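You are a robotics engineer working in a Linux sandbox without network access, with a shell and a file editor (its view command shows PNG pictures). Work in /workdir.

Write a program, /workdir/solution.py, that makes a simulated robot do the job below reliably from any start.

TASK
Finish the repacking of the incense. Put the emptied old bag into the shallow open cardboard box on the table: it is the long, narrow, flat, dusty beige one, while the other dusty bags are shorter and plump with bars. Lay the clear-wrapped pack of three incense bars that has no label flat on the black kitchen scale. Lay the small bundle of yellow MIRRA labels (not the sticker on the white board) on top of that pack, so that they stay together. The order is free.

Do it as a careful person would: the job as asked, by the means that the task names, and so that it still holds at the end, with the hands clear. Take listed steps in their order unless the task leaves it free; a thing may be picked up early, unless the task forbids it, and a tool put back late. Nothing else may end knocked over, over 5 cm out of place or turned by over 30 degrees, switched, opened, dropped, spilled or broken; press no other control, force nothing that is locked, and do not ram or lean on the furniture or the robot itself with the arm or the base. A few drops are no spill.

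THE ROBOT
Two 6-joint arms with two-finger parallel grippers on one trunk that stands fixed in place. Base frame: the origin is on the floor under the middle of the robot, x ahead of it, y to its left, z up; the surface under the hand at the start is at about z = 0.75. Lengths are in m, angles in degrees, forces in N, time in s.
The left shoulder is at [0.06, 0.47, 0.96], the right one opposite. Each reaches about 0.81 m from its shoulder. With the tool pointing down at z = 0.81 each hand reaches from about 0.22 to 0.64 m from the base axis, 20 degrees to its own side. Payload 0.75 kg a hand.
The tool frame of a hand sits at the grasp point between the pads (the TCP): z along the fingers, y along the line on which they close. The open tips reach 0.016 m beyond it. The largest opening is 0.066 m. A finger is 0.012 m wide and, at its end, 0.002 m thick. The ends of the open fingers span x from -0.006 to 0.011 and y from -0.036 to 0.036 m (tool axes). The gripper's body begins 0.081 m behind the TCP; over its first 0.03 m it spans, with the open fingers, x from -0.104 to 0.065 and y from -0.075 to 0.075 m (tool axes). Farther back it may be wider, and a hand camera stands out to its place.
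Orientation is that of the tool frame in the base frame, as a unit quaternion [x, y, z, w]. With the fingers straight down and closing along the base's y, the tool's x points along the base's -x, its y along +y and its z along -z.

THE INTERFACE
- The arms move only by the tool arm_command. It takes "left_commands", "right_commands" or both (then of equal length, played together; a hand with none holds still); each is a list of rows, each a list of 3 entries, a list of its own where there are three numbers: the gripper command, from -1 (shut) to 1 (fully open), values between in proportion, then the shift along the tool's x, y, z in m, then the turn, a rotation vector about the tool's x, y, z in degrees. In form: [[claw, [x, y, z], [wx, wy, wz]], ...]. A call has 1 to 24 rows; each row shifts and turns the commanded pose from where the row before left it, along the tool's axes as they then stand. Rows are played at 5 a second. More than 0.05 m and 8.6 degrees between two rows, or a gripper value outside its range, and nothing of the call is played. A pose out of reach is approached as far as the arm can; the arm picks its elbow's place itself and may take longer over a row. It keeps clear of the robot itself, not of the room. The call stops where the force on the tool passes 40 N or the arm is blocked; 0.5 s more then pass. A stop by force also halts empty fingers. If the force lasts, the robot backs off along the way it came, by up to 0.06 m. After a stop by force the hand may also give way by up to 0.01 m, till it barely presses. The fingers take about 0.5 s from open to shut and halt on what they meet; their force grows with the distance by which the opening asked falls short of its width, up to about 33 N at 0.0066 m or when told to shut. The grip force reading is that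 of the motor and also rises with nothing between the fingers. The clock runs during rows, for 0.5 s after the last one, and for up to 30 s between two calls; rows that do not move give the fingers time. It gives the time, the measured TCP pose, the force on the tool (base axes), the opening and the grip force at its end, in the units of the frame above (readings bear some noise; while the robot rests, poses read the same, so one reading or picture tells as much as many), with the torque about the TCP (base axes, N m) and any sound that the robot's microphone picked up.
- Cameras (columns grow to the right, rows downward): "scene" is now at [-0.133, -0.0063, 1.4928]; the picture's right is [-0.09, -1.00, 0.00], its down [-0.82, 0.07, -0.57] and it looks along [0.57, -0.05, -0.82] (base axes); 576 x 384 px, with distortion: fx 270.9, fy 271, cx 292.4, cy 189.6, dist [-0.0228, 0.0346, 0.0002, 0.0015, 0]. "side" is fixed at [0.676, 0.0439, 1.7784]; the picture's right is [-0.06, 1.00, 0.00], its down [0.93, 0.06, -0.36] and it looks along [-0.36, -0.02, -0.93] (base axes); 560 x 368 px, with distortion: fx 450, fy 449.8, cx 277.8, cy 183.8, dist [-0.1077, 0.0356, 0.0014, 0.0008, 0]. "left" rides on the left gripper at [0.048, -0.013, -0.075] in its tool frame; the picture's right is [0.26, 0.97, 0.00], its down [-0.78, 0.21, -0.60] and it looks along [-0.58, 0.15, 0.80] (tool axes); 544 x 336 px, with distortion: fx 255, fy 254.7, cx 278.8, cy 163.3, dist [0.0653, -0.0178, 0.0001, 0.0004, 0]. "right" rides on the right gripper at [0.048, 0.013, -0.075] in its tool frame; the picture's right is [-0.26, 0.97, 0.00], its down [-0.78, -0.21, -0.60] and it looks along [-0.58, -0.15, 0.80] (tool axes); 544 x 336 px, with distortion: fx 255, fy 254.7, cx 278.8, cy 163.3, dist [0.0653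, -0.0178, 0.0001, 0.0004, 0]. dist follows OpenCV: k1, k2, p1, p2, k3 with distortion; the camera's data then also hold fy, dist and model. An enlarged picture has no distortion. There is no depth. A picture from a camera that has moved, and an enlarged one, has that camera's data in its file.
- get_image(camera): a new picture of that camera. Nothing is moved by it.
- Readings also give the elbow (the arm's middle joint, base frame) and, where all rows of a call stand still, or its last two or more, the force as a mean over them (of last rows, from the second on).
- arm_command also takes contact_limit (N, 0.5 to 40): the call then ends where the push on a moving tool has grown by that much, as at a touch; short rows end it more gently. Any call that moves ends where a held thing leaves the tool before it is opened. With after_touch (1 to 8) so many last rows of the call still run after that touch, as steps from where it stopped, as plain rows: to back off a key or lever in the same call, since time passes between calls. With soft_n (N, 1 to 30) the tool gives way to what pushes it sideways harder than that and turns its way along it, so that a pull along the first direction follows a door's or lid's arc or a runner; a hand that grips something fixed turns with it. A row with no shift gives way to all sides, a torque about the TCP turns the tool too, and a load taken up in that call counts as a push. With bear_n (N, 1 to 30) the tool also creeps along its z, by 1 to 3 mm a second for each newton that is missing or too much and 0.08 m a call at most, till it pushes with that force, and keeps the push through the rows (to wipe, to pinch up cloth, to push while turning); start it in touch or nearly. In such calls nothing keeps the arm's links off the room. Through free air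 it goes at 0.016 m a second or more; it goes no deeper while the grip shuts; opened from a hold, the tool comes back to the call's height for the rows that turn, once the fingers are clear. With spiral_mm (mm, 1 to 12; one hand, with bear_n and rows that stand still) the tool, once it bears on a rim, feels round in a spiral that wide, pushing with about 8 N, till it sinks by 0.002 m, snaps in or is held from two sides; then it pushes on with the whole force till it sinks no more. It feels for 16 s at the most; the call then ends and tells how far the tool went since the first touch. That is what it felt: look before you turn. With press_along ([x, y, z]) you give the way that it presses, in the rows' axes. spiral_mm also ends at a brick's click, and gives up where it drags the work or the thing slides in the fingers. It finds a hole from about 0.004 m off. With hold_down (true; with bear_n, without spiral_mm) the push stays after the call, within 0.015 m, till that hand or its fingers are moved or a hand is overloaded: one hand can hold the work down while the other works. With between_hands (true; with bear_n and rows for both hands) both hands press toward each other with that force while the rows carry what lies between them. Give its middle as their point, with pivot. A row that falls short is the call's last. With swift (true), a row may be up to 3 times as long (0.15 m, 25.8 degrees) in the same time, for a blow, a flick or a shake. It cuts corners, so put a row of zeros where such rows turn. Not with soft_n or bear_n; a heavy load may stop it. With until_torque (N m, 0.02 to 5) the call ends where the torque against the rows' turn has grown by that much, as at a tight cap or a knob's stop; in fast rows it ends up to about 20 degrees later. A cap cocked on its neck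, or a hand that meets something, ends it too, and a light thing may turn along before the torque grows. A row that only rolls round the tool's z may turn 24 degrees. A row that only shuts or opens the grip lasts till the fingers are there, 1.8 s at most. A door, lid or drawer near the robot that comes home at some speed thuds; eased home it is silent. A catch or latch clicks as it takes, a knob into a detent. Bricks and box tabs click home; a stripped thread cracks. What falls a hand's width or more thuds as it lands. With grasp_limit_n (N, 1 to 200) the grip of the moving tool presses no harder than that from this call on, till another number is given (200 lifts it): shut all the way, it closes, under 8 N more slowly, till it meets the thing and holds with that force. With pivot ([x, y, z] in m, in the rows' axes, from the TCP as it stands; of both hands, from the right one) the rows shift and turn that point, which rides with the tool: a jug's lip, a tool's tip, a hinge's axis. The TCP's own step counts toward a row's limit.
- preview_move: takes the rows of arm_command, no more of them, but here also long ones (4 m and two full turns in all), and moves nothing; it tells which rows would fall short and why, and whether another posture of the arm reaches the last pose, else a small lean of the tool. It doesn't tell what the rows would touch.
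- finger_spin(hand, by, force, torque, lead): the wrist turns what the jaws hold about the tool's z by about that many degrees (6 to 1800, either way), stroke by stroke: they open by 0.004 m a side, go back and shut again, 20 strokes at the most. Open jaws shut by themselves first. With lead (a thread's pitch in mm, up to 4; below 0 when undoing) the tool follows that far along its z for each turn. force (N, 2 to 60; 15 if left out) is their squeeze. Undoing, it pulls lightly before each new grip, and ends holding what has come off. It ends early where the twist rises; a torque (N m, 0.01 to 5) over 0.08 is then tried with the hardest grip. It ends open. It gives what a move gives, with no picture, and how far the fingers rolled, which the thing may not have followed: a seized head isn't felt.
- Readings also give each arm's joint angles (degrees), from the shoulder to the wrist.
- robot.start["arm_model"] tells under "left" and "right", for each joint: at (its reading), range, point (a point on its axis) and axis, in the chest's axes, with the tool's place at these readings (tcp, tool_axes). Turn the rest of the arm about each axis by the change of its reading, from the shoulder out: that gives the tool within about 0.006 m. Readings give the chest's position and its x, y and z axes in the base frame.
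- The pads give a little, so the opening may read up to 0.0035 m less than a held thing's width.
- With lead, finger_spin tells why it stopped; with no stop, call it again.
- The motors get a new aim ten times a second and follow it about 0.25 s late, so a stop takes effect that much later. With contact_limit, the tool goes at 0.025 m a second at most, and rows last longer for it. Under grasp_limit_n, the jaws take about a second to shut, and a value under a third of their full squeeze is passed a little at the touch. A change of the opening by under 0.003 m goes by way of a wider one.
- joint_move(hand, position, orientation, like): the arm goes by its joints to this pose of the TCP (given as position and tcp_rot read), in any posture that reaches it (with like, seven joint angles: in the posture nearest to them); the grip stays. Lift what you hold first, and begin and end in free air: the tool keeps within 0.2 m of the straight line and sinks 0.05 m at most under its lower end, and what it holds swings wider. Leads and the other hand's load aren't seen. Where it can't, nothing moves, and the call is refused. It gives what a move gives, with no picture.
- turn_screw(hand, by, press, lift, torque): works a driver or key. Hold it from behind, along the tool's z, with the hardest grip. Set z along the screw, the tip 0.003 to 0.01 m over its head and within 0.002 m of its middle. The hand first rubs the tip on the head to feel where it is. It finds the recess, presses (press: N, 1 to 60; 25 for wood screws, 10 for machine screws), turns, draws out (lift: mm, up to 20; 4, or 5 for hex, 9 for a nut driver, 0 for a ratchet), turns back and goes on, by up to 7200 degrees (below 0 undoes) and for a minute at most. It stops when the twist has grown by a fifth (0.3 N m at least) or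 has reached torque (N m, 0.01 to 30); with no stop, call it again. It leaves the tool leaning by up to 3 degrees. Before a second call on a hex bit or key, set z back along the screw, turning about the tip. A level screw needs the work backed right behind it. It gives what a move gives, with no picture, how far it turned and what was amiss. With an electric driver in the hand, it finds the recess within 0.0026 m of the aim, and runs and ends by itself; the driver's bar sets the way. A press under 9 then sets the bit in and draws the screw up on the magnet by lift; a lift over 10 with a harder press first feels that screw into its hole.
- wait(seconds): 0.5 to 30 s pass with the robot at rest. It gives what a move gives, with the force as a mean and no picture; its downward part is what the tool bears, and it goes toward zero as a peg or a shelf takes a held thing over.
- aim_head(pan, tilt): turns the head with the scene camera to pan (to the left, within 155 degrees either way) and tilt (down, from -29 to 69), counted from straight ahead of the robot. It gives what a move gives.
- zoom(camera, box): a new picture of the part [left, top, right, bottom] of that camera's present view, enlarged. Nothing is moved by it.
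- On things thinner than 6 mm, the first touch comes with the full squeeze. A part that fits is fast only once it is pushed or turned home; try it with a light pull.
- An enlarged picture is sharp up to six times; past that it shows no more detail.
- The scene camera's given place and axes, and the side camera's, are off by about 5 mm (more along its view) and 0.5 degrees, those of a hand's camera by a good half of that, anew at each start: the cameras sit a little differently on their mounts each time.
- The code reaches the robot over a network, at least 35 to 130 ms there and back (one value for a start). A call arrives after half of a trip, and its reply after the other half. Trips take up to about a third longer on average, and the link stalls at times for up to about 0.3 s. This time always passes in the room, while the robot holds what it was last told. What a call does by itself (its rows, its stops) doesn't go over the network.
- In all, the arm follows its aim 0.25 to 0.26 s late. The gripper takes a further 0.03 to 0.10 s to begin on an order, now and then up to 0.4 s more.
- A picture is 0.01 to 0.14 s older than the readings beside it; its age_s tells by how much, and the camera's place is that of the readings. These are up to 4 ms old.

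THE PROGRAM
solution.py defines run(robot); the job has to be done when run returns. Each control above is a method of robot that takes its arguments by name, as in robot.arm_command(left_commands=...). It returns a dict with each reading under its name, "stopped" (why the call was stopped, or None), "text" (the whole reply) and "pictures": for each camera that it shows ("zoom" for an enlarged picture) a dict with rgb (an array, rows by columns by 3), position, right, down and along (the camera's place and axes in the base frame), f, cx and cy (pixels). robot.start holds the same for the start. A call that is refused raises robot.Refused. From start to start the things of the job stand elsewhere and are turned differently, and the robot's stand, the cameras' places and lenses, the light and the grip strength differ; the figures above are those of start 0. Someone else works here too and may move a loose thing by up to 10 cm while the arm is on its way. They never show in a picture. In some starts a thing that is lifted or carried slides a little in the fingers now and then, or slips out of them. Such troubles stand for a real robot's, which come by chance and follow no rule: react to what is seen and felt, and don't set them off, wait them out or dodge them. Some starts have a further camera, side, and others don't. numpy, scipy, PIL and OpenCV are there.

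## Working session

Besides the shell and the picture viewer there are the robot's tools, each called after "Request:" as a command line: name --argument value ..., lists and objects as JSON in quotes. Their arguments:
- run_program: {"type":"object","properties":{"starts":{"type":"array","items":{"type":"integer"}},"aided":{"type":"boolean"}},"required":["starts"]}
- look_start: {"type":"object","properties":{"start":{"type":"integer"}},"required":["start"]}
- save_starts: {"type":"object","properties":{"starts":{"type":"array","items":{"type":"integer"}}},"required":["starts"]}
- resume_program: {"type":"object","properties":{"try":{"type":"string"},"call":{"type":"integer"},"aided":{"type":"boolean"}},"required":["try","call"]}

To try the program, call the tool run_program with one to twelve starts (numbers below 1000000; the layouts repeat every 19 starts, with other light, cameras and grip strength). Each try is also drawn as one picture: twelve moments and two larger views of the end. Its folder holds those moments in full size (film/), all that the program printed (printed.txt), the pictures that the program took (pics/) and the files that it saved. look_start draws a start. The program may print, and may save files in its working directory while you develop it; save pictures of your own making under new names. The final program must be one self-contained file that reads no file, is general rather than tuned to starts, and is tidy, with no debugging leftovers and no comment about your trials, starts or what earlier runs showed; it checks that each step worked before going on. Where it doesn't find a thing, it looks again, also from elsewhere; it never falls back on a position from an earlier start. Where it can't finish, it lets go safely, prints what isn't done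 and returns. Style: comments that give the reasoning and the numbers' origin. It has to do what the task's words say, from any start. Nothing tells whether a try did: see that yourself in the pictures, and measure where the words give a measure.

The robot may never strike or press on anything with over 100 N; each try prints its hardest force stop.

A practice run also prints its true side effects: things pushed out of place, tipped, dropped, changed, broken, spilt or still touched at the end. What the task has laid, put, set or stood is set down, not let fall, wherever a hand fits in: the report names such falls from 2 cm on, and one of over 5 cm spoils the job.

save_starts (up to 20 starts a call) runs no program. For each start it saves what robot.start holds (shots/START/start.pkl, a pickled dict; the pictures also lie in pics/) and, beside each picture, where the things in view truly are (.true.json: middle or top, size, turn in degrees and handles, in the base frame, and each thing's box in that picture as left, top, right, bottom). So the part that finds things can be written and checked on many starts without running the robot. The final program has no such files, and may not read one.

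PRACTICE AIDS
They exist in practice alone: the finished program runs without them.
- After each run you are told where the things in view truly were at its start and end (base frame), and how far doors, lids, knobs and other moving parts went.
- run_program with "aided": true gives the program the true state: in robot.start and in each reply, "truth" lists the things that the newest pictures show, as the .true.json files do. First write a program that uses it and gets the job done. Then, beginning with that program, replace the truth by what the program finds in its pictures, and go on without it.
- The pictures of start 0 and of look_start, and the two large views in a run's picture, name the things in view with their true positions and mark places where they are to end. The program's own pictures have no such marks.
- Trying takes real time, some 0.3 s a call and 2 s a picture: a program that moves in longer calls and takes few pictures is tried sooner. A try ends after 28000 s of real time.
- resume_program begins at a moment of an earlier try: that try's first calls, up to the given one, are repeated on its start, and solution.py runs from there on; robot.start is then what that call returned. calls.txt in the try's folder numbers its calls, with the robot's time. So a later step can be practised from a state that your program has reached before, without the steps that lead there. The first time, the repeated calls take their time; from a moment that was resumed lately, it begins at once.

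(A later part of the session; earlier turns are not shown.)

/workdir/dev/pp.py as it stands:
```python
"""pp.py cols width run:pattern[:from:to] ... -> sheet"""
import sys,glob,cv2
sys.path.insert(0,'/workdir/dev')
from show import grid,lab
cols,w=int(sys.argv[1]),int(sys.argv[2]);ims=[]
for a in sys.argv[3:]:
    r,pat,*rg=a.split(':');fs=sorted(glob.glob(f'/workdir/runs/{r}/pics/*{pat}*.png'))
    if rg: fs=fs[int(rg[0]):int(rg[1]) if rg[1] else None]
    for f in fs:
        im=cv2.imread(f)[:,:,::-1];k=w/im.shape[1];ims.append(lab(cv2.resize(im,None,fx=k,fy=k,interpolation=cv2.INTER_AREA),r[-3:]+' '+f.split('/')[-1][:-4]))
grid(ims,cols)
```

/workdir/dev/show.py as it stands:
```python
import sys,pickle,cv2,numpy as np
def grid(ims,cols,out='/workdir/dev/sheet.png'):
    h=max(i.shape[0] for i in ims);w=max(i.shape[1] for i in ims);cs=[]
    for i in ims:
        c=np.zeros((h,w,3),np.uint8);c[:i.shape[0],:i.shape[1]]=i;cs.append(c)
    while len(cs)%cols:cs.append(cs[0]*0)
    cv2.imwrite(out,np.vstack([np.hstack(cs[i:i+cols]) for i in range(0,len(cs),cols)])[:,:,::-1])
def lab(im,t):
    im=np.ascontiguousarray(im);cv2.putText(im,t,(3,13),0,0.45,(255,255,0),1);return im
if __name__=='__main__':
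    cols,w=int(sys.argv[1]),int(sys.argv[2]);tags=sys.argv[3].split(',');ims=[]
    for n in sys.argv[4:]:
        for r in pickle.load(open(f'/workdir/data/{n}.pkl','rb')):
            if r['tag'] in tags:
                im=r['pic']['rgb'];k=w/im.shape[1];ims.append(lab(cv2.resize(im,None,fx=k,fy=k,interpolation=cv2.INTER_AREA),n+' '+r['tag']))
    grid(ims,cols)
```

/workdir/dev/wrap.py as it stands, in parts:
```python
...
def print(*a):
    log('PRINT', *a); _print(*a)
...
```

```bash
cd /workdir; tail -12 runs/023_start101/log.txt | cut -c1-170; ls runs/023_start101/pics | grep png | tr '\n' ' '; python dev/pp.py 3 544 023_start101:zoom:4:5 023_start101:zoom:6:
```

```text
   sight empty bag [0.5098 0.0635] 7 0.750 0.36 0.35 0.33
l t=12.1 p=[0.5244 0.0642 0.7689] err=[-0.7 -3.4 10.1] h=7 a=11 F=[-14.9, 12.8, 4.9] gap=0.0535 
l t=12.8 p=[0.5253 0.0634 0.7688] err=[ 0.2 -4.2 15. ] h=7 a=11 F=[-9.0, 6.7, 12.1] gap=0.0533 
   borne at 1.0
l t=14.2 p=[0.5246 0.0658 0.7703] err=[-0.5 -1.8  0.5] h=7 a=11 F=[-16.5, 14.3, 2.6] gap=0.0016 
l t=15.2 p=[0.5191 0.0714 0.7921] err=[ -5.8   6.  -25.7] h=7 a=11 F=[-0.1, 1.5, -7.7] gap=0.0016 
l t=16.6 p=[0.4249 0.058  0.8311] err=[ -0.    2.6 -16.7] h=7 a=11 F=[15.2, -18.0, -4.2] gap=0.0016 
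     empty dusty bag [0.402, 0.072, 0.801] [[0.514, 0.097, 0.758], [0.278, 0.109, 0.776], [0.269, 0.067, 0.779], [0.515, 0.062, 0.767]]
     dusty pino bag [0.566, 0.047, 0.76] [[0.67, 0.031, 0.75], [0.667, 0.079, 0.765], [0.468, 0.06, 0.771], [0.471, 0.018, 0.762]]
hook [0.468 0.06  0.771]
r t=20.1 p=[ 0.45   -0.0033  0.8091] err=[ 3.2 -4.9  4.7] h=70 a=35 F=[-10.5, -12.8, 5.1] gap=0.0658 
r t=22.3 p=[ 0.414  -0.0093  0.8549] err=[-12.5 -19.9  50.8] h=50 a=45 F=[-5.6, -12.9, 4.6] gap=0.0658 
000_left.png 000_right.png 000_scene.png 000_side.png 002_scene.png 004_zoom.png 005_zoom.png 006_zoom.png 007_zoom.png 010_left.png 011_zoom.png 013_left.png 015_left.png 022_zoom.png 025_right.png 026_zoom.png 028_right.png 029_zoom.png 030_side.png 031_zoom.png 032_scene.png 033_zoom.png 
```

View /workdir/dev/sheet.png

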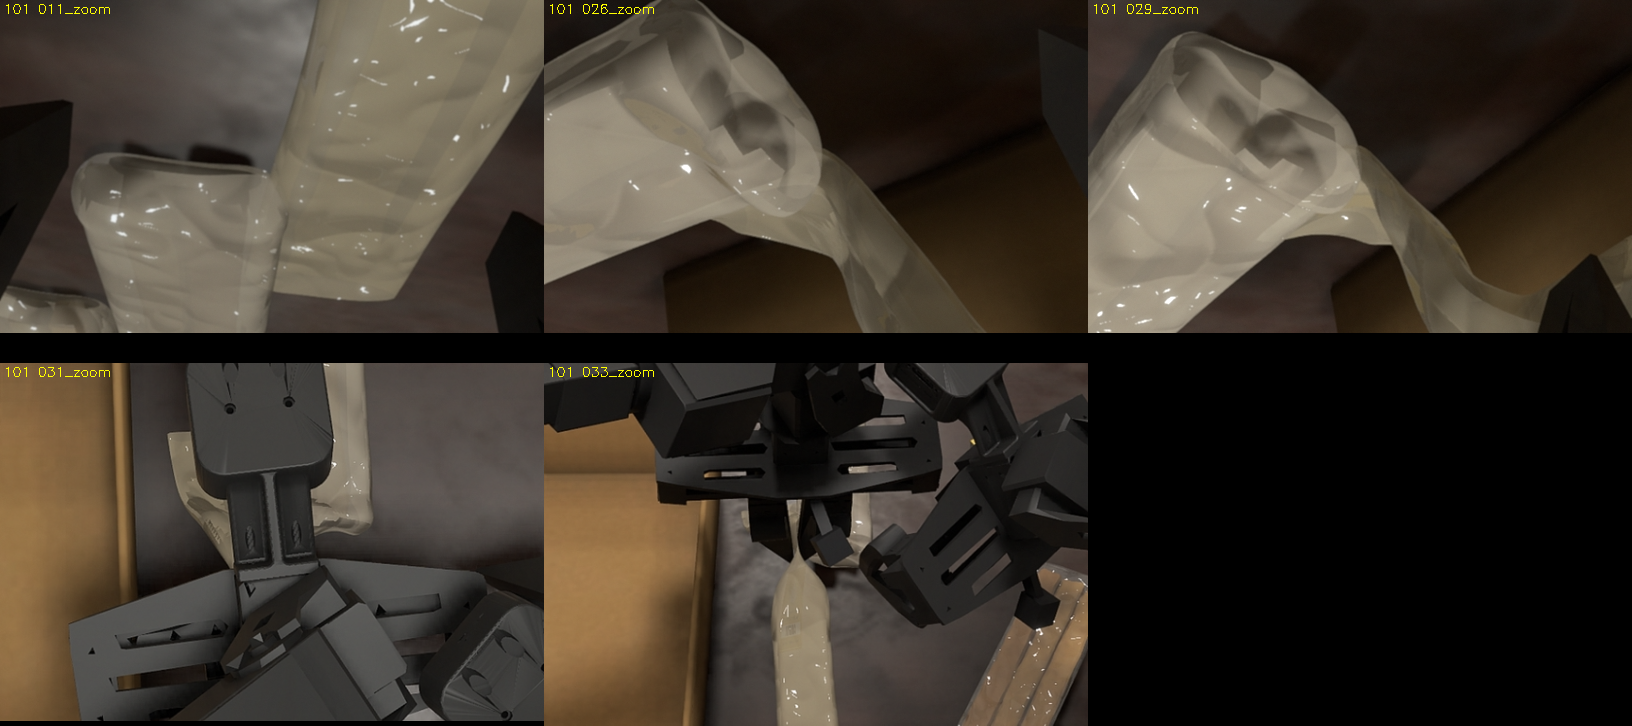

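```bash
cd /workdir; python - <<'E'
import sys,glob;sys.path.insert(0,'/workdir/dev')
from show import grid,lab
import cv2
a=cv2.imread('/workdir/runs/022_start111/pics/033_zoom.png')[:,:,::-1]
b=cv2.imread('/workdir/runs/022_start111/pics/028_zoom.png')[:,:,::-1]
c=cv2.imread('/workdir/runs/022_start102/pics/'+sorted(f.split('/')[-1] for f in glob.glob('/workdir/runs/022_start102/pics/*zoom.png'))[-1])[:,:,::-1]
print(a.shape,b.shape)
grid([cv2.resize(a[130:368,170:420],None,fx=2.2,fy=2.2,interpolation=cv2.INTER_CUBIC),cv2.resize(b[30:268,0:250],None,fx=2.2,fy=2.2,interpolation=cv2.INTER_CUBIC),cv2.resize(c[60:298,190:440],None,fx=2.2,fy=2.2,interpolation=cv2.INTER_CUBIC)],3)
E
```

```text
(369, 560, 3) (384, 576, 3)
```

View /workdir/dev/sheet.png

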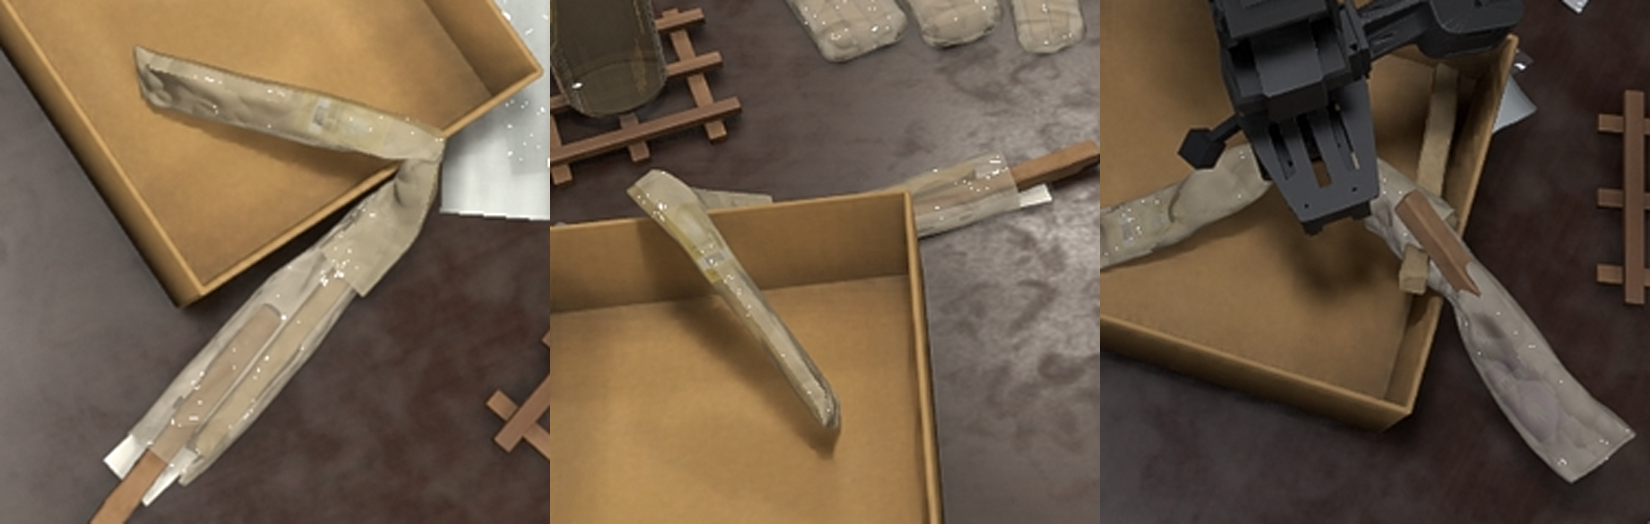

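```bash
cd /workdir; ls; ls dev; wc -l dev/final.py; cat dev/mk.sh; cat dev/wrap.py
```

```text
__pycache__
data
dev
pics
runs
shots
solution.py
start0
brief.py
e1.py
e2.py
e3.py
e4.py
e5.py
e6.py
e7.py
ends.py
fake.py
feat.py
final.py
final_v1.py
keep.sh
last.sh
lib0.py
list.py
m0.png
m1.py
m18.png
m2.py
m3.py
m4.py
m9.png
mk.sh
mos.py
ortho.py
pp.py
s1.png
s2.png
see.py
sheet.png
sheet.py
show.py
t1.py
t10.py
t2.py
t3.py
t4.py
t5.py
t6.py
t7.py
t8.py
t9.py
var.py
wrap.py
x1.py
xlib.py
740 dev/final.py
#!/bin/bash
cd /workdir/dev; cat final.py wrap.py "$@" > /workdir/solution.py
python -c "import ast;ast.parse(open('/workdir/solution.py').read())"

# ---- dev logging
import os, re, pickle
np.set_printoptions(precision=4, suppress=True, linewidth=200)
_log = open('log.txt', 'w')
def log(*a):
    _log.write(' '.join(str(x) for x in a) + '\n'); _log.flush()
_read = Hand.read
def _r(h, r):
    _read(h, r)
    if hasattr(h, 'aim') and np.linalg.norm(h.aim - [0.3, 0.45 * h.sign, 1.08]) > 1e-3 or r.get('stopped'):
        log(f"{h.side[0]} t={r['time']} p={h.place} err={((h.place-getattr(h,'aim',h.place))*1000).round(1)} h={getattr(h,'heading',0):.0f} a={getattr(h,'tilt',0):.0f} F={r[h.side+'_contact_force']} gap={h.gap} {(r.get('stopped') or '')[:110]}")
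Hand.read = _r
_find = find
def find(pictures, thing, *a, **k):
    sp = _find(pictures, thing, *a, **k)
    log(f"   see {thing.name} n={len(pictures)}", sp and f"{sp.xy} {sp.angle:.0f} {sp.base:.3f}", ' '.join(_fits)); _fits.clear()
    return sp
_sight = Job.sight
def _s(self, hand, thing, near):
    sp = None
    try: sp = _sight(self, hand, thing, near); return sp
    finally: log(f"   sight {thing.name}", sp and f"{sp.xy} {sp.angle:.0f} {sp.base:.3f}", ' '.join(_fits)); _fits.clear()
Job.sight = _s
_fit = fit; _fits = []
def fit(*a):
    s, sp = _fit(*a); _fits.append(f"{s:.2f}"); return s, sp
_sb = stretch_in_box
def stretch_in_box(p, b):
    v = _sb(p, b); log('   stretch', round(v, 3)); return v
_fd = feel_down
def feel_down(h, e):
    _fd(h, e); log('   borne at', round((h.place[2] - e) * 1000, 1))
_print = print
def print(*a):
    log('PRINT', *a); _print(*a)
def zoom_at(robot, cam, pic, P, f):
    size = np.array(pic["rgb"].shape[1::-1]); half = size * pic["f"] / f / 2
    m = np.clip(project(pic, P), half, size - half)
    return robot.zoom(camera=cam, box=[int(e) for e in (*(m - half), *(m + half))])
_run = run
def run(robot):
    if 'scene' not in robot.start.get('pictures', {}) or 'left' not in robot.start['pictures']:
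        robot.start['pictures'] = {c: robot.get_image(camera=c)['pictures'][c] for c in ('scene', 'left', 'right')}
    log('cwd', os.getcwd())
    setup(robot)
    _run(robot)
    if 'truth' in robot.start:
        robot.wait(seconds=3)
        T = {t['name']: t for t in robot.start['truth']}
        r = robot.get_image(camera='scene'); T.update({t['name']: t for t in r['truth']})
        cam = 'side' if 'side' in robot.start['pictures'] else 'scene'
        pic = robot.start['pictures']['side'] if cam == 'side' else r['pictures']['scene']
        b = T['open order box']['centre']
        z = zoom_at(robot, cam, pic, [b[0] + 0.06, b[1] - 0.03, 0.8], 900); T.update({t['name']: t for t in z['truth']})
        pickle.dump(dict(T=T, rgb=z['pictures']['zoom']['rgb'], V=VAR.get('name')), open('end.pkl', 'wb'))
VAR = {}
def setup(robot): pass
```

```bash
cd /workdir; sed -n 1,420p dev/final.py
```

```text
"""Finishes the repacking of the incense.

The job is a loop: park both arms, survey the table with the head camera, and do the first step
that the survey shows undone (pack onto the scale, labels onto the pack, empty bag into the box).
So each step is checked by the next survey, and what has slipped or been moved is done again.
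Lengths are in m and angles in degrees, in the base frame.
"""
from collections import namedtuple

import cv2
import numpy as np
from scipy.spatial.transform import Rotation

TABLE = 0.75
UP = np.array([0.0, 0.0, 1.0])
OPEN = 0.066        # the gripper's largest opening
NOTHING = 0.0006    # shut fingers read less than this when empty; crumpled film is twice as thick
REACH_X = 0.72      # no hand gets to the table farther ahead than this
STEEPEST = 44       # leaning more, the gripper's body comes within 0.025 of the table
ATTEMPTS = 6        # for each step of the job

# Where a thing lies: its middle, the bearing of its long side and the height of its support.
Spot = namedtuple("Spot", "xy angle base")


class Trouble(Exception):
    """A step cannot go on as planned: let go, look again and start it anew."""


# ---------------------------------------------------------------- plane geometry

def unit(angle):
    return np.array([np.cos(np.radians(angle)), np.sin(np.radians(angle))])


def bearing(vector):
    return np.degrees(np.arctan2(vector[1], vector[0]))


def wrap(angle, period=360.0):
    return (angle + period / 2) % period - period / 2


def offsets(xy, spot):
    """How far xy is from the middle of a spot, along and across it."""
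    return np.abs([(xy - spot.xy) @ unit(spot.angle + turn) for turn in (0, 90)])


def covers(thing, spot, xy, margin=0.0):
    return bool(np.all(offsets(xy, spot) < np.array([thing.length, thing.width]) / 2 + margin))


# ---------------------------------------------------------------- seeing
# Colours are the logarithms of white-balanced pixel values: differences between channels are
# then free of the exposure, and g runs from 3.9 (the black scale) to 5.6 (clipped white).
# Each function below tells from 0 to 1 how much a colour looks like the thing, as against the
# dark red-brown table and the grey glare on it.

def ramp(value, zero, one):
    return np.clip((value - zero) / (one - zero), 0, 1)


def cardboard(r, g, b):
    return ramp(g - b, 0.05, 0.33)


def tan(r, g, b):
    return ramp(g - b, -0.03, 0.25) * ramp(r - g, -0.1, 0.06) * ramp(g, 4.0, 4.6)


def beige(r, g, b):
    return ramp(g - b, -0.08, 0.14) * ramp(r - g, 0.2, 0.08) * ramp(g, 4.3, 4.9)


def black(r, g, b):
    return ramp(b - r, -0.12, 0.1) * ramp(g, 4.6, 4.1)


def yellow(r, g, b):
    """The labels are glossy: where they mirror the lamp they are white instead."""
    hue = ramp(g - b - 0.6 * np.abs(r - g), 0.12, 0.36)
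    return np.maximum(hue, ramp(g, 5.25, 5.5)) * ramp(g, 4.1, 4.5)


# The sizes are those of what a camera sees (of the pack: the bars without their clear wrap).
# Marks up to "fleck" wide are overlooked: print, glints, or the pack lying on the scale.
# "least" is the score that counts as found, about half of what the thing gets in plain view.
Thing = namedtuple("Thing", "name length width height colour fleck least")
PACK = Thing("pack", 0.152, 0.044, 0.012, tan, 0.011, 0.27)
LABELS = Thing("labels", 0.048, 0.034, 0.011, yellow, 0.011, 0.27)
SCALE = Thing("scale", 0.22, 0.17, 0.018, black, 0.065, 0.22)
BOX = Thing("box", 0.26, 0.22, 0.07, cardboard, 0.011, 0.22)
BAG = Thing("empty bag", 0.30, 0.036, 0.005, beige, 0.011, 0.19)


def tones(picture):
    """Log colours; the blur and the 15 added keep the grain of dark pixels down."""
    return np.log(cv2.blur(picture["rgb"], (3, 3)) + np.float32(15))


def colour_cast(picture):
    """A camera's tint, taking a wide view to be grey on the whole, bar its darkest pixels."""
    pixels = tones(picture).reshape(-1, 3)[::7]
    pixels = pixels[pixels[:, 1] >= min(3.6, np.median(pixels[:, 1]))]
    return np.median(pixels - pixels[:, 1:2], axis=0)


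def project(picture, points):
    """Pixel columns and rows of points. Rays far outside of the view are clipped, or the lens
    model would fold them back in; its tangential terms are under a pixel and left out."""
    offset = np.asarray(points, np.float32) - np.float32(picture["position"])
    depth = np.maximum(offset @ np.float32(picture["along"]), 1e-3)
    x = np.clip(offset @ np.float32(picture["right"]) / depth, -1.7, 1.7)
    y = np.clip(offset @ np.float32(picture["down"]) / depth, -1.2, 1.2)
    k1, k2 = map(float, picture.get("dist", (0, 0))[:2])
    square = x * x + y * y
    scale = picture["f"] * (1 + k1 * square + k2 * square * square)
    return picture["cx"] + scale * x, picture["cy"] + scale * y


def overhead(pictures, centre, reach, level, step):
    """A square of the plane z = level as seen from above (x along the columns, y along the
    rows): its three colour maps, and a map of where the pictures cover it."""
    count = round(reach / step)
    ticks = np.arange(-count, count + 1) * step
    points = np.dstack(np.broadcast_arrays(centre[0] + ticks, centre[1] + ticks[:, None], level))
    view, seen = np.zeros(points.shape, np.float32), np.zeros(points.shape[:2], np.float32)
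    for picture in pictures:
        u, v = map(np.float32, project(picture, points))
        rows, columns = picture["rgb"].shape[:2]
        inside = (u > 0) & (u < columns - 1) & (v > 0) & (v < rows - 1)
        view[inside] = cv2.remap(picture["tones"], u, v, cv2.INTER_LINEAR)[inside]
        seen[inside] = 1
    return view.transpose(2, 0, 1), seen


def odd_cells(length, step):
    return 2 * round((length / step - 1) / 2) + 1


def outline_scores(layers, thing, step, span):
    """For each place within span cells of the middle: how well an upright rectangle of the
    thing's size is evenly filled with its colour and free of it in a strip along each side."""
    length, width, strip = (odd_cells(size, step) for size in (thing.length, thing.width, 0.012))
    middle = len(layers) // 2

    def means(size, dx=0, dy=0):
        rows, columns = (slice(middle + d - span, middle + d + span + 1) for d in (dy, dx))
        seen, first, second = cv2.blur(layers, size)[rows, columns].transpose(2, 0, 1)
        return seen, first / np.maximum(seen, 1e-3), second / np.maximum(seen, 1e-3)

    share, inside, squares = means((length, width))
    strips = [means((length, strip), dy=sign * (width + strip) // 2) for sign in (-1, 1)]
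    strips += [means((strip, width), dx=sign * (length + strip) // 2) for sign in (-1, 1)]
    # A hand's camera cuts off the near end of a long thing, so one strip may be out of view.
    shown = np.array([seen > 0.25 for seen, _, _ in strips])
    edges = np.where(shown, [inside - outside for _, outside, _ in strips], 0.7 * inside)
    unevenness = np.sqrt(np.maximum(squares - inside ** 2, 0))
    scores = 0.7 * edges.mean(axis=0) + 0.3 * edges.min(axis=0) - 0.5 * unevenness
    return np.where((share > 0.4) & (shown.sum(axis=0) >= 3), scores, 0)


def best_outline(pictures, thing, near, reach, angles, step):
    """The score and spot of the best fit of the thing's top within reach of a given spot."""
    size = reach + np.hypot(thing.length, thing.width) / 2 + 0.012
    colours, seen = overhead(pictures, near.xy, size, near.base + thing.height, step)
    likeness = thing.colour(*colours) * seen
    if thing is BOX:
        # Its walls widen the outline differently at rim and floor; common to both is its plan.
        floor, _ = overhead(pictures, near.xy, size, near.base, step)
        likeness = np.minimum(likeness, thing.colour(*floor))
    disc = cv2.getStructuringElement(cv2.MORPH_ELLIPSE, (odd_cells(thing.fleck, step),) * 2)
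    likeness = cv2.morphologyEx(likeness, cv2.MORPH_CLOSE, disc)
    layers = np.dstack([seen, seen * likeness, seen * likeness ** 2])
    middle, span = len(seen) // 2, round(reach / step)
    along, across = np.meshgrid(*[np.arange(-span, span + 1) * step] * 2)
    fits = []
    for angle in angles:
        turn = cv2.getRotationMatrix2D((middle, middle), float(angle), 1)
        scores = outline_scores(cv2.warpAffine(layers, turn, seen.shape), thing, step, span)
        places = near.xy + along[..., None] * unit(angle) + across[..., None] * unit(angle + 90)
        scores = cv2.GaussianBlur(np.float32(scores * (places[..., 0] < REACH_X)), (0, 0),
                                  max(0.0015 / step, 0.5))
        peak = np.unravel_index(scores.argmax(), scores.shape)
        fits.append((scores[peak], Spot(places[peak], wrap(angle, 180), near.base)))
    return max(fits, key=lambda fit: fit[0])


def fit(pictures, thing, near, reach, turn):
    """A coarse search on 4 mm cells, within reach and turn of near, and a fine one after it."""
    pitch = {LABELS: 15, BAG: 4}.get(thing, 6)  # a turn that moves the ends by about a centimetre
    angles = near.angle + np.arange(-turn, turn + 1, pitch)
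    _, spot = best_outline(pictures, thing, near, reach, angles, 0.004)
    angles = spot.angle + pitch * np.linspace(-0.75, 0.75, 7)
    return best_outline(pictures, thing, spot, 0.008, angles, 0.001 if thing.length < 0.2 else 0.002)


def find(pictures, thing, near=None, reach=0.5):
    """The thing's spot, or None: anywhere on the table, or within reach and 30 degrees of near."""
    anywhere = Spot(np.array([0.5, 0.0]), 0.0, TABLE)
    score, spot = fit(pictures, thing, near or anywhere, reach, 30 if near else 90)
    return spot if score > thing.least else None


def pan_of(pictures, scale):
    """The weighing surface. The pale display takes up one end of the scale, 0.083 from its
    middle, which puts the middle of the free surface 0.018 toward the other end."""
    top = scale.base + SCALE.height

    def paleness(angle):
        colours, _ = overhead(pictures, scale.xy - 0.083 * unit(angle), 0.012, top, 0.002)
        return colours[2].mean()

    angle = wrap(max(scale.angle, scale.angle + 180, key=paleness))
    return Spot(scale.xy + 0.018 * unit(angle), angle, top)


def stretch_in_box(pictures, box):
    """The length of the longest patch in the box's opening that is not cardboard."""
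    step = 0.004
    (_, g, b), seen = overhead(pictures, box.xy, 0.14, box.base + BOX.height, step)
    half = np.array([BOX.length, BOX.width]) / 2 - 0.012  # inside of the rim
    ticks = (np.arange(len(seen)) - len(seen) // 2) * step
    cells = np.dstack(np.meshgrid(ticks, ticks))
    axes = np.column_stack([unit(box.angle), unit(box.angle + 90)])
    opening = np.all(np.abs(cells @ axes) < half, axis=2) & (seen > 0)
    if not opening.any():
        return 0.0
    # The bag has about half of the cardboard's excess of green over blue.
    dull = np.uint8(opening & (g - b < np.median((g - b)[opening]) - 0.09))
    dull = cv2.morphologyEx(dull, cv2.MORPH_CLOSE, np.ones((5, 5), np.uint8))
    patches, _ = cv2.findContours(dull, cv2.RETR_EXTERNAL, cv2.CHAIN_APPROX_SIMPLE)
    return step * max((max(cv2.minAreaRect(patch)[1]) for patch in patches), default=0)


class Eyes:
    """Takes white-balanced pictures."""

    def __init__(self, robot):
        self.robot = robot
        self.casts = {name: colour_cast(picture)
                      for name, picture in robot.start["pictures"].items()}
        robot.aim_head(pan=0, tilt=50)  # at the middle of what the arms can reach
        self.head = self.snapshot("scene")

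    def balanced(self, picture, camera):
        return dict(picture, tones=tones(picture) - self.casts[camera])

    def snapshot(self, camera):
        return self.balanced(self.robot.get_image(camera=camera)["pictures"][camera], camera)

    def survey(self):
        """Three enlarged head pictures side by side, with about 1.2 mm of table to a pixel."""
        size = np.array(self.head["rgb"].shape[1::-1])
        half = size * self.head["f"] / 800 / 2
        tiles = []
        for y in (0.35, 0.0, -0.35):
            middle = np.clip(project(self.head, [0.48, y, TABLE]), half, size - half)
            box = [int(edge) for edge in (*(middle - half), *(middle + half))]
            reply = self.robot.zoom(camera="scene", box=box)
            tiles.append(self.balanced(reply["pictures"]["zoom"], "scene"))
        return tiles


# ---------------------------------------------------------------- moving
# A hand's attitude is a heading, square to the line on which the fingers close, and a tilt of
# the fingers from straight down toward that heading. Tilting brings the wrist back within reach
# and keeps both fingertips at one height.

def tool_axes(heading, tilt):
    y = np.append(unit(heading + 90), 0.0)
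    z = np.append(np.sin(np.radians(tilt)) * unit(heading), -np.cos(np.radians(tilt)))
    return np.column_stack([np.cross(y, z), y, z])


def tcp_at(xy, z, heading, tilt):
    """The TCP that puts the fingertips over xy with their lowest edge at z. They end 0.016
    beyond the TCP and span 0.0025 +- 0.0085 along the tool's x."""
    axes = tool_axes(heading, tilt)
    return np.append(xy, z + 0.0085 * abs(axes[2, 0])) - 0.016 * axes[:, 2] - 0.0025 * axes[:, 0]


class Hand:
    """Queues rows for one arm, and keeps its commanded pose (aim) and its last readings."""

    def __init__(self, robot, side):
        self.robot, self.side = robot, side
        self.sign = 1 if side == "left" else -1
        self.shoulder = np.array([0.06, 0.47 * self.sign, 0.96])
        self.claw, self.rows = 1.0, []
        self.read(robot.start)
        self.rebase()

    def read(self, reply):
        self.place = np.array(reply[self.side + "_position"])
        self.axes = Rotation.from_quat(reply[self.side + "_tcp_rot"]).as_matrix()
        self.gap = reply[self.side + "_finger_gap"]

    def rebase(self):
        """Takes the measured pose as the commanded one, as the robot does after a stop."""
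        self.aim, self.aim_axes = self.place.copy(), self.axes.copy()
        self.heading = wrap(bearing(self.axes[:2, 1]) - 90 + 45 * self.sign) - 45 * self.sign
        lean = self.axes[:2, 2] @ unit(self.heading)
        self.tilt = np.degrees(np.arctan2(lean, -self.axes[2, 2]))

    def radial(self, xy):
        return bearing(xy - self.shoulder[:2])

    def least_tilt(self, xy, z, heading):
        """The wrist lies 0.2 behind the TCP and gets 0.606 from the shoulder on a stretched
        arm; 0.584 leaves the elbow bent and room for small corrections."""
        for tilt in range(70):
            wrist = tcp_at(xy, z, heading, tilt) - 0.2 * tool_axes(heading, tilt)[:, 2]
            if np.linalg.norm(wrist - self.shoulder) < 0.584:
                return tilt
        return 70

    def to(self, place, heading=None, tilt=None, step=0.048, rows=1):
        """Queues a straight move of the TCP in rows within the limits of 0.05 and 8.6 degrees."""
        heading = self.heading if heading is None else heading
        tilt = self.tilt if tilt is None else tilt
        swing = np.hypot(heading - self.heading, tilt - self.tilt)
        count = int(np.ceil(max(rows, np.linalg.norm(place - self.aim) / step, swing / 8.0)))
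        poses = np.linspace([*self.aim, self.heading, self.tilt], [*place, heading, tilt], count + 1)
        for pose in poses[1:]:
            turn = Rotation.from_matrix(self.aim_axes.T @ tool_axes(*pose[3:])).as_rotvec(degrees=True)
            turn *= 8.5 / max(np.linalg.norm(turn), 8.5)
            shift = self.aim_axes.T @ (pose[:3] - self.aim)
            self.rows.append([self.claw, shift.tolist(), turn.tolist()])
            self.aim = pose[:3]
            self.aim_axes = self.aim_axes @ Rotation.from_rotvec(turn, degrees=True).as_matrix()
        self.heading, self.tilt = heading, tilt

    def tips_to(self, xy, z, heading=None, tilt=None, **pace):
        heading = self.heading if heading is None else heading
        tilt = self.tilt if tilt is None else tilt
        self.to(tcp_at(xy, z, heading, tilt), heading, tilt, **pace)

    def set_gap(self, gap):
        """The opening for the rows queued from now on."""
        self.claw = float(np.clip(2 * gap / OPEN - 1, -1, 1))

    def stay(self, rows=1):
        self.rows += [[self.claw, [0, 0, 0], [0, 0, 0]]] * rows


def play(*hands):
    """Plays the queued rows of the hands together, 24 to a call."""
    robot = hands[0].robot
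    count = max(len(hand.rows) for hand in hands)
    queues = {}
    for hand in hands:
        hand.stay(count - len(hand.rows))
        queues[hand.side + "_commands"], hand.rows = hand.rows, []
    for first in range(0, count, 24):
        try:
            reply = robot.arm_command(**{key: rows[first:first + 24] for key, rows in queues.items()})
            stopped = reply["stopped"]
        except robot.Refused as refusal:
            reply, stopped = robot.wait(seconds=0.5), str(refusal)
        for hand in hands:
            hand.read(reply)
            if stopped:
                hand.rebase()
        if stopped:
            raise Trouble(stopped)


def park(*hands):
    """Up over the box's rim, then out to the sides, clear of the head camera's view."""
    for hand in hands:
        if hand.aim[2] < TABLE + 0.16:
            hand.to(np.append(hand.aim[:2], TABLE + 0.16))
        hand.set_gap(OPEN)
        hand.to(np.array([0.30, 0.45 * hand.sign, 1.08]), 0.0, 0.0)
    play(*hands)


def hover(hand, xy, base, heading, tilt, height):
    """Comes down along the fingers to where the hand's camera has xy in view. Always from above:
    on the way up, friction leaves the arm as much as 0.025 under its aim."""
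    for above in (height + 0.04, height):
        back = xy - np.tan(np.radians(tilt)) * (above - 0.014) * unit(heading)
        hand.tips_to(back, base + above, heading, max(tilt, hand.least_tilt(back, base + above, heading)))
    play(hand)


def feel_down(hand, expected):
    """Lowers the hand till it is borne, about where its TCP is expected to stop; then eases off.

    The arm's readings are up to 0.01 off in height, and friction keeps it up to 0.01 above its
    aim. So it is borne when it lags by more than that (some 8 N) and a step does not move it."""
    while hand.aim[2] > expected - 0.035:
        before = hand.place[2]
        hand.to(hand.aim - (0.005 if before < expected + 0.04 else 0.012) * UP)
        play(hand)
        if before - hand.place[2] < 0.001 and hand.place[2] - hand.aim[2] > 0.013:
            break
    hand.to(np.append(hand.aim[:2], hand.place[2] + 0.001))


def land(hand, xy, base):
    """Sets the fingertips down on a surface, allowing for the sideways lag of the move before."""
    lag = np.clip((hand.place - hand.aim)[:2], -0.005, 0.005)
    floor = tcp_at(xy - lag, base, hand.heading, hand.tilt)
    hand.to(floor + 0.022 * UP)
    hand.to(floor - 0.009 * UP, step=0.011)
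    play(hand)
    feel_down(hand, floor[2])


def shut(hand, narrowest, widest):
    """Shuts the fingers and checks by their gap that they hold the right thing."""
    hand.set_gap(0)
    hand.stay()
    play(hand)
    if not narrowest < hand.gap < widest:
        raise Trouble(f"the fingers closed to {hand.gap:.4f}, which is not the thing's width")
```

```bash
cd /workdir; sed -n 420,740p dev/final.py
```

```text
def release(hand):
    """Opens by 8 mm a side, which leaves the neighbours alone, and rises straight up."""
    hand.set_gap(hand.gap + 0.016)
    hand.stay(2)
    hand.to(hand.aim + 0.045 * UP, rows=2)
    play(hand)


def put(hand, goal):
    """Carries the held thing to goal and sets it down, at the tilt at which it was picked up.

    Loaded, the arm hangs 0.02 under its aim. That leaves the thing 0.02 over the goal's surface:
    enough to clear it, and no great fall if it should slip."""
    start = hand.aim[:2] - tcp_at((0, 0), 0, hand.heading, hand.tilt)[:2]
    turn = goal.angle - hand.heading
    hand.tips_to(start + (goal.xy - start) / 3, goal.base + 0.046, hand.heading + turn / 3)
    hand.tips_to(goal.xy, goal.base + 0.04, goal.angle)
    rest = tcp_at(goal.xy, goal.base, hand.heading, hand.tilt)
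    hand.to(rest + 0.012 * UP, rows=2)
    play(hand)
    hand.to(rest - np.append(np.clip((hand.place - hand.aim)[:2], -0.006, 0.006), 0.006), rows=2)
    play(hand)
    feel_down(hand, rest[2])
    release(hand)


def let_go(hand):
    """After trouble: sets down what the hand may still hold, and opens it."""
    if hand.claw == -1:
        try:
            if hand.gap > NOTHING:
                feel_down(hand, tcp_at((0, 0), TABLE, hand.heading, hand.tilt)[2])
        finally:
            release(hand)


Grasp = namedtuple("Grasp", "cost heading tilt across")


def choose_grasp(hand, thing, spot, closing=None):
    """The most upright grasp across a side that fits between the fingers with room to spare.
    The narrow side is preferred, unless the fingers are to close along a given bearing. A
    slightly skew grasp will do, as the fingers square it."""
    radial = hand.radial(spot.xy)
    grasps = []
    for quarter in range(4):
        across = thing.length if quarter % 2 else thing.width
        off = wrap(spot.angle + 90 * quarter - radial)
        if across < OPEN - 0.01 and abs(off) < 100:
            for skew in (0, 7, 14):
                heading = radial + off - np.sign(off) * skew
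                tilt = max(hand.least_tilt(spot.xy, spot.base + z, heading) for z in (0, 0.06))
                cost = tilt + 0.05 * abs(off) + 10 * (quarter % 2) + 0.6 * skew
                if closing is not None:
                    cost += abs(wrap(heading + 90 - closing, 180))
                grasps.append(Grasp(cost, heading, tilt, across))
    return min(grasps)


# ---------------------------------------------------------------- the job

class Job:
    def __init__(self, robot):
        self.left, self.right = Hand(robot, "left"), Hand(robot, "right")
        self.eyes = Eyes(robot)
        self.pictures, self.spots, self.troubles = [], {}, 0

    def clear_hands(self):
        """Lets go of everything and parks both arms; tells whether they got there."""
        for _ in range(4):
            try:
                let_go(self.left)
                let_go(self.right)
                park(self.left, self.right)
                return True
            except Trouble as trouble:
                print(f"Trouble in drawing the arms back: {trouble}")
        return False

    def survey(self):
        self.pictures, self.spots = self.eyes.survey(), {}

    def views(self):
        """The survey first; then, for what glare or an arm may hide in it, each hand's camera
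        from two places high over the table."""
        yield self.pictures
        for hand in (self.right, self.left):
            pictures = []
            for y in (0.25, 0.0):
                hand.to(np.array([0.30, y * hand.sign, 1.04]), 0.0, 0.0)
                play(hand)
                pictures.append(self.eyes.snapshot(hand.side))
            park(hand)
            yield from ([picture] for picture in pictures)

    def search(self, thing):
        supports = {PACK: [SCALE], LABELS: [SCALE, PACK]}.get(thing, [])
        supports = [(support, self.locate(support)) for support in supports]
        for pictures in self.views():
            spot = find(pictures, thing)
            if spot:
                # Seen at a slant, a raised thing seems farther off: try it on each support.
                for support, under in supports:
                    top = under.base + support.height
                    raised = find(pictures, thing, spot._replace(base=top), 0.04)
                    if raised and covers(support, under, raised.xy):
                        spot = raised
                return spot
        return None

    def locate(self, thing):
        """Where a thing lay at the last survey, and on what."""
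        if thing not in self.spots:
            self.spots[thing] = self.search(thing)
        if self.spots[thing] is None:
            raise Trouble(f"no {thing.name} to be seen anywhere")
        return self.spots[thing]

    def sight(self, hand, thing, near):
        """The thing as the hand's own camera sees it. That camera shares the arm's error of up
        to 0.03, so the result is right for this hand in this posture.

        From so close, the error in height changes the thing's size: three heights are tried,
        with a bias to the nominal one. The hand's shadow pales the colours, and there is little
        to mistake the thing for, so a lower score will do than in a search of the whole table."""
        pictures = [self.eyes.snapshot(hand.side)]
        fits = [fit(pictures, thing, near._replace(base=near.base + rise), 0.06, 30)
                for rise in (0.0, 0.008, -0.008)]
        score, spot = max(fits, key=lambda fit: fit[0] - 5 * abs(fit[1].base - near.base))
        if score < 0.6 * thing.least:
            raise Trouble(f"no {thing.name} to be seen from the hand")
        return spot._replace(base=near.base)

    def close_in(self, hand, thing, spot, heading):
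        """Hovers just over the thing and follows it, until a look finds it where it was aimed."""
        for _ in range(4):
            tilt = max(hand.tilt, hand.least_tilt(spot.xy, spot.base + 0.05, heading))
            hover(hand, spot.xy, spot.base, heading, tilt, 0.028)
            seen = self.sight(hand, thing, spot)
            along, across = offsets(seen.xy, spot._replace(angle=heading))
            turn = wrap(seen.angle - spot.angle, 180)
            if along < 0.02 and across < 0.008 and abs(turn) < 7:
                return seen
            if np.hypot(along, across) > 0.04:
                break  # too far to follow this close to the table
            spot, heading = seen, heading + turn
        raise Trouble(f"someone has moved the {thing.name}")

    def dither(self):
        """0, 1 or -1, changing after each trouble, so that the next look and grip differ."""
        return (0, 1, -1)[self.troubles % 3]

    def pick(self, hand, thing, spot):
        """Lifts a thing. Returns how far ahead of its middle the fingers hold it, and the shift
        from where the head's camera puts a place to where this hand finds it."""
        # Beside the narrow pack the fingers would sink past its top and take it along.
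        on_pack = thing is LABELS and covers(PACK, self.locate(PACK), spot.xy)
        grasp = choose_grasp(hand, thing, spot, self.locate(PACK).angle if on_pack else None)
        hand.set_gap(OPEN)
        hover(hand, spot.xy, spot.base, grasp.heading, grasp.tilt, 0.085 + 0.02 * self.dither())
        seen = self.sight(hand, thing, spot)
        shift = seen.xy - spot.xy
        seen = self.close_in(hand, thing, seen, grasp.heading + wrap(seen.angle - spot.angle, 180))
        ahead = 0.12 * thing.length * self.dither()
        xy = seen.xy + ahead * unit(hand.heading) + 0.004 * self.dither() * unit(hand.heading + 90)
        hand.set_gap(grasp.across + 0.024)
        land(hand, xy, seen.base)
        shut(hand, grasp.across - 0.005, grasp.across + 0.009)  # the pack's wrap adds 0.005
        hand.to(hand.aim + 0.055 * UP, rows=2)
        play(hand)
        if hand.gap < grasp.across - 0.005:
            raise Trouble(f"the {thing.name} slipped out of the fingers")
        # A greater shift than arm and cameras can account for means that the thing was moved.
        return ahead, shift * (np.linalg.norm(shift) < 0.035)

    def hand_over(self, thing, spot):
        """If only the left hand reaches the thing, it lays it down within the right one's reach,
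        on the free patch of table that is nearest to both. Tells whether it did."""
        tilts = [choose_grasp(hand, thing, spot).tilt for hand in (self.left, self.right)]
        if tilts[1] <= max(tilts[0], STEEPEST):
            return False
        others = [(other, self.locate(other)) for other in (SCALE, BOX, PACK) if other is not thing]
        bag = find(self.pictures, BAG)
        others += [(BAG, bag)] if bag else []
        places = [np.array([x, y]) for x in np.arange(0.38, 0.6, 0.02) for y in np.arange(-0.2, 0.2, 0.02)]
        room = thing.length / 2 + 0.04  # for the thing and the open fingers
        free = [xy for xy in places if not any(covers(*other, xy, room) for other in others)]
        if not free:
            raise Trouble(f"there is no room to hand the {thing.name} over")
        xy = min(free, key=lambda xy: np.hypot(xy[0] - 0.06, abs(xy[1]) + 0.47))
        self.pick(self.left, thing, spot)
        put(self.left, Spot(xy, self.left.radial(xy), TABLE))
        return True

    def pack_is_on_scale(self):
        pan = pan_of(self.pictures, self.locate(SCALE))
        return np.linalg.norm(self.locate(PACK).xy - pan.xy) < 0.03

    def lay_pack(self):
        """The pack goes on the pan's diagonal, where all of it is borne and it misses the keys."""
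        pack, pan = self.locate(PACK), pan_of(self.pictures, self.locate(SCALE))
        if not self.hand_over(PACK, pack):
            ahead, shift = self.pick(self.right, PACK, pack)
            radial = self.right.radial(pan.xy)
            heading = radial + wrap(pan.angle + 45 - radial, 90)
            put(self.right, Spot(pan.xy + shift + ahead * unit(heading), heading, pan.base))

    def labels_are_on_pack(self):
        """Their middle must be over the inner half of the pack's width, and well within its ends."""
        along, across = offsets(self.locate(LABELS).xy, self.locate(PACK))
        return along < 0.045 and across < 0.012

    def lay_labels(self):
        labels, pack, hand = self.locate(LABELS), self.locate(PACK), self.right
        if self.hand_over(LABELS, labels):
            return
        # Held labels hide the pack from the camera. So sight it beforehand, in the posture in
        # which they will be put down.
        radial = hand.radial(pack.xy)
        heading = radial + wrap(pack.angle - radial, 180)
        top = pack.base + PACK.height
        hover(hand, pack.xy, top, heading, choose_grasp(hand, LABELS, labels).tilt, 0.028)
        seen = self.sight(hand, PACK, pack)
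        heading += wrap(seen.angle - heading, 180)
        hand.to(hand.aim + 0.07 * UP)
        self.pick(hand, LABELS, labels)
        put(hand, Spot(seen.xy, heading, top))

    def bag_is_in_box(self):
        """It must stretch through most of the opening; the near wall hides the rest."""
        return stretch_in_box(self.pictures, self.locate(BOX)) > 0.16

    def pinch_bag(self, bag, ahead):
        """Pinches the flat bag up off the table, ahead of its middle. Returns the grip's place
        and the hand's sideways error as its camera shows it."""
        hand = self.left
        grip = aimed = bag.xy + ahead * unit(bag.angle)
        heading = bag.angle
        tilt = hand.least_tilt(grip, TABLE + 0.03, heading)
        hover(hand, grip, TABLE, heading, tilt, 0.10)
        for last in (False, True):
            seen = self.sight(hand, BAG, bag)
            if np.linalg.norm(seen.xy - bag.xy) > 0.045:
                raise Trouble("the empty bag has been moved")
            # Its far end is seen at too flat an angle to tell distance: correct sideways only.
            aside = unit(seen.angle + 90)
            grip = grip + ((seen.xy - grip) @ aside) * aside
            if not last:
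                hand.set_gap(0.054)  # the bag is 0.04 wide, and the box stands close beside it
                hand.tips_to(grip, TABLE + 0.03, seen.angle, tilt)
                play(hand)
        land(hand, grip, TABLE)
        shut(hand, NOTHING, 0.008)  # any wider, and it is a bag with bars in it
        return grip, grip - aimed

    def stow_bag(self):
        """Takes the bag round the box's far corner and draws it in over the far wall.

        The bag is longer than the box and fits only aslant. Its far end is caught on a full bag
        that follows it, so the grip is near that end and stays just high enough to clear the
        rim: the full bag then slides on the table and stays outside of the box."""
        hand, bag, box = self.left, self.locate(BAG), self.locate(BOX)
        grip, error = self.pinch_bag(bag, 0.028 + 0.007 * self.dither())
        heading, tilt = hand.heading, min(hand.tilt, 25)
        axis = bag.angle + wrap(box.angle - bag.angle, 180)
        side = np.sign((box.xy - bag.xy) @ unit(axis + 90))
        back, inward = -unit(axis), side * unit(axis + 90)
        corner = box.xy + error - 0.123 * back - 0.103 * inward  # inside, far, on the bag's side
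        high = TABLE + 0.175

        def carry(xy, z, turn):
            """A stop by force need not end the carry, as long as the bag is still held."""
            aim = heading - side * turn
            for spare in range(7, -1, -1):
                hand.tips_to(xy, z, aim, max(tilt, hand.least_tilt(xy, z, aim)), step=0.028)
                try:
                    return play(hand)
                except Trouble:
                    if not spare or hand.gap < NOTHING or hand.place[2] < TABLE + 0.04:
                        raise

        carry(grip + 0.025 * unit(heading), TABLE + 0.09, 0)
        carry(corner - 0.035 * back - 0.03 * inward, high, 15)
        carry(corner - 0.03 * back + 0.06 * inward, high, 35)
        carry(corner + 0.06 * back + 0.085 * inward, high, 37)
        carry(corner + 0.085 * back + 0.095 * inward, TABLE + 0.03, 37)
        hand.set_gap(0.04)
        hand.stay(2)
        hand.to(hand.aim + 0.11 * UP, rows=3)
        play(hand)


def holds(check):
    """A check that cannot be made, because a thing is not to be seen, has not been passed."""
    try:
        return check()
    except Trouble:
        return False


def run(robot):
    job = Job(robot)
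    steps = {"laying the pack on the scale": (job.pack_is_on_scale, job.lay_pack),
             "laying the labels on the pack": (job.labels_are_on_pack, job.lay_labels),
             "putting the empty bag into the box": (job.bag_is_in_box, job.stow_bag)}
    attempts = dict.fromkeys(steps, 0)
    undone = list(steps)
    while job.clear_hands():
        job.survey()
        undone = [name for name, (check, _) in steps.items() if not holds(check)]
        name = next((name for name in undone if attempts[name] < ATTEMPTS), None)
        if name is None:
            break
        attempts[name] += 1
        try:
            steps[name][1]()
        except Trouble as trouble:
            job.troubles += 1
            print(f"Trouble in {name}: {trouble}")
    print(f"Not done: {'; '.join(undone)}." if undone else "All three steps are done.")
```

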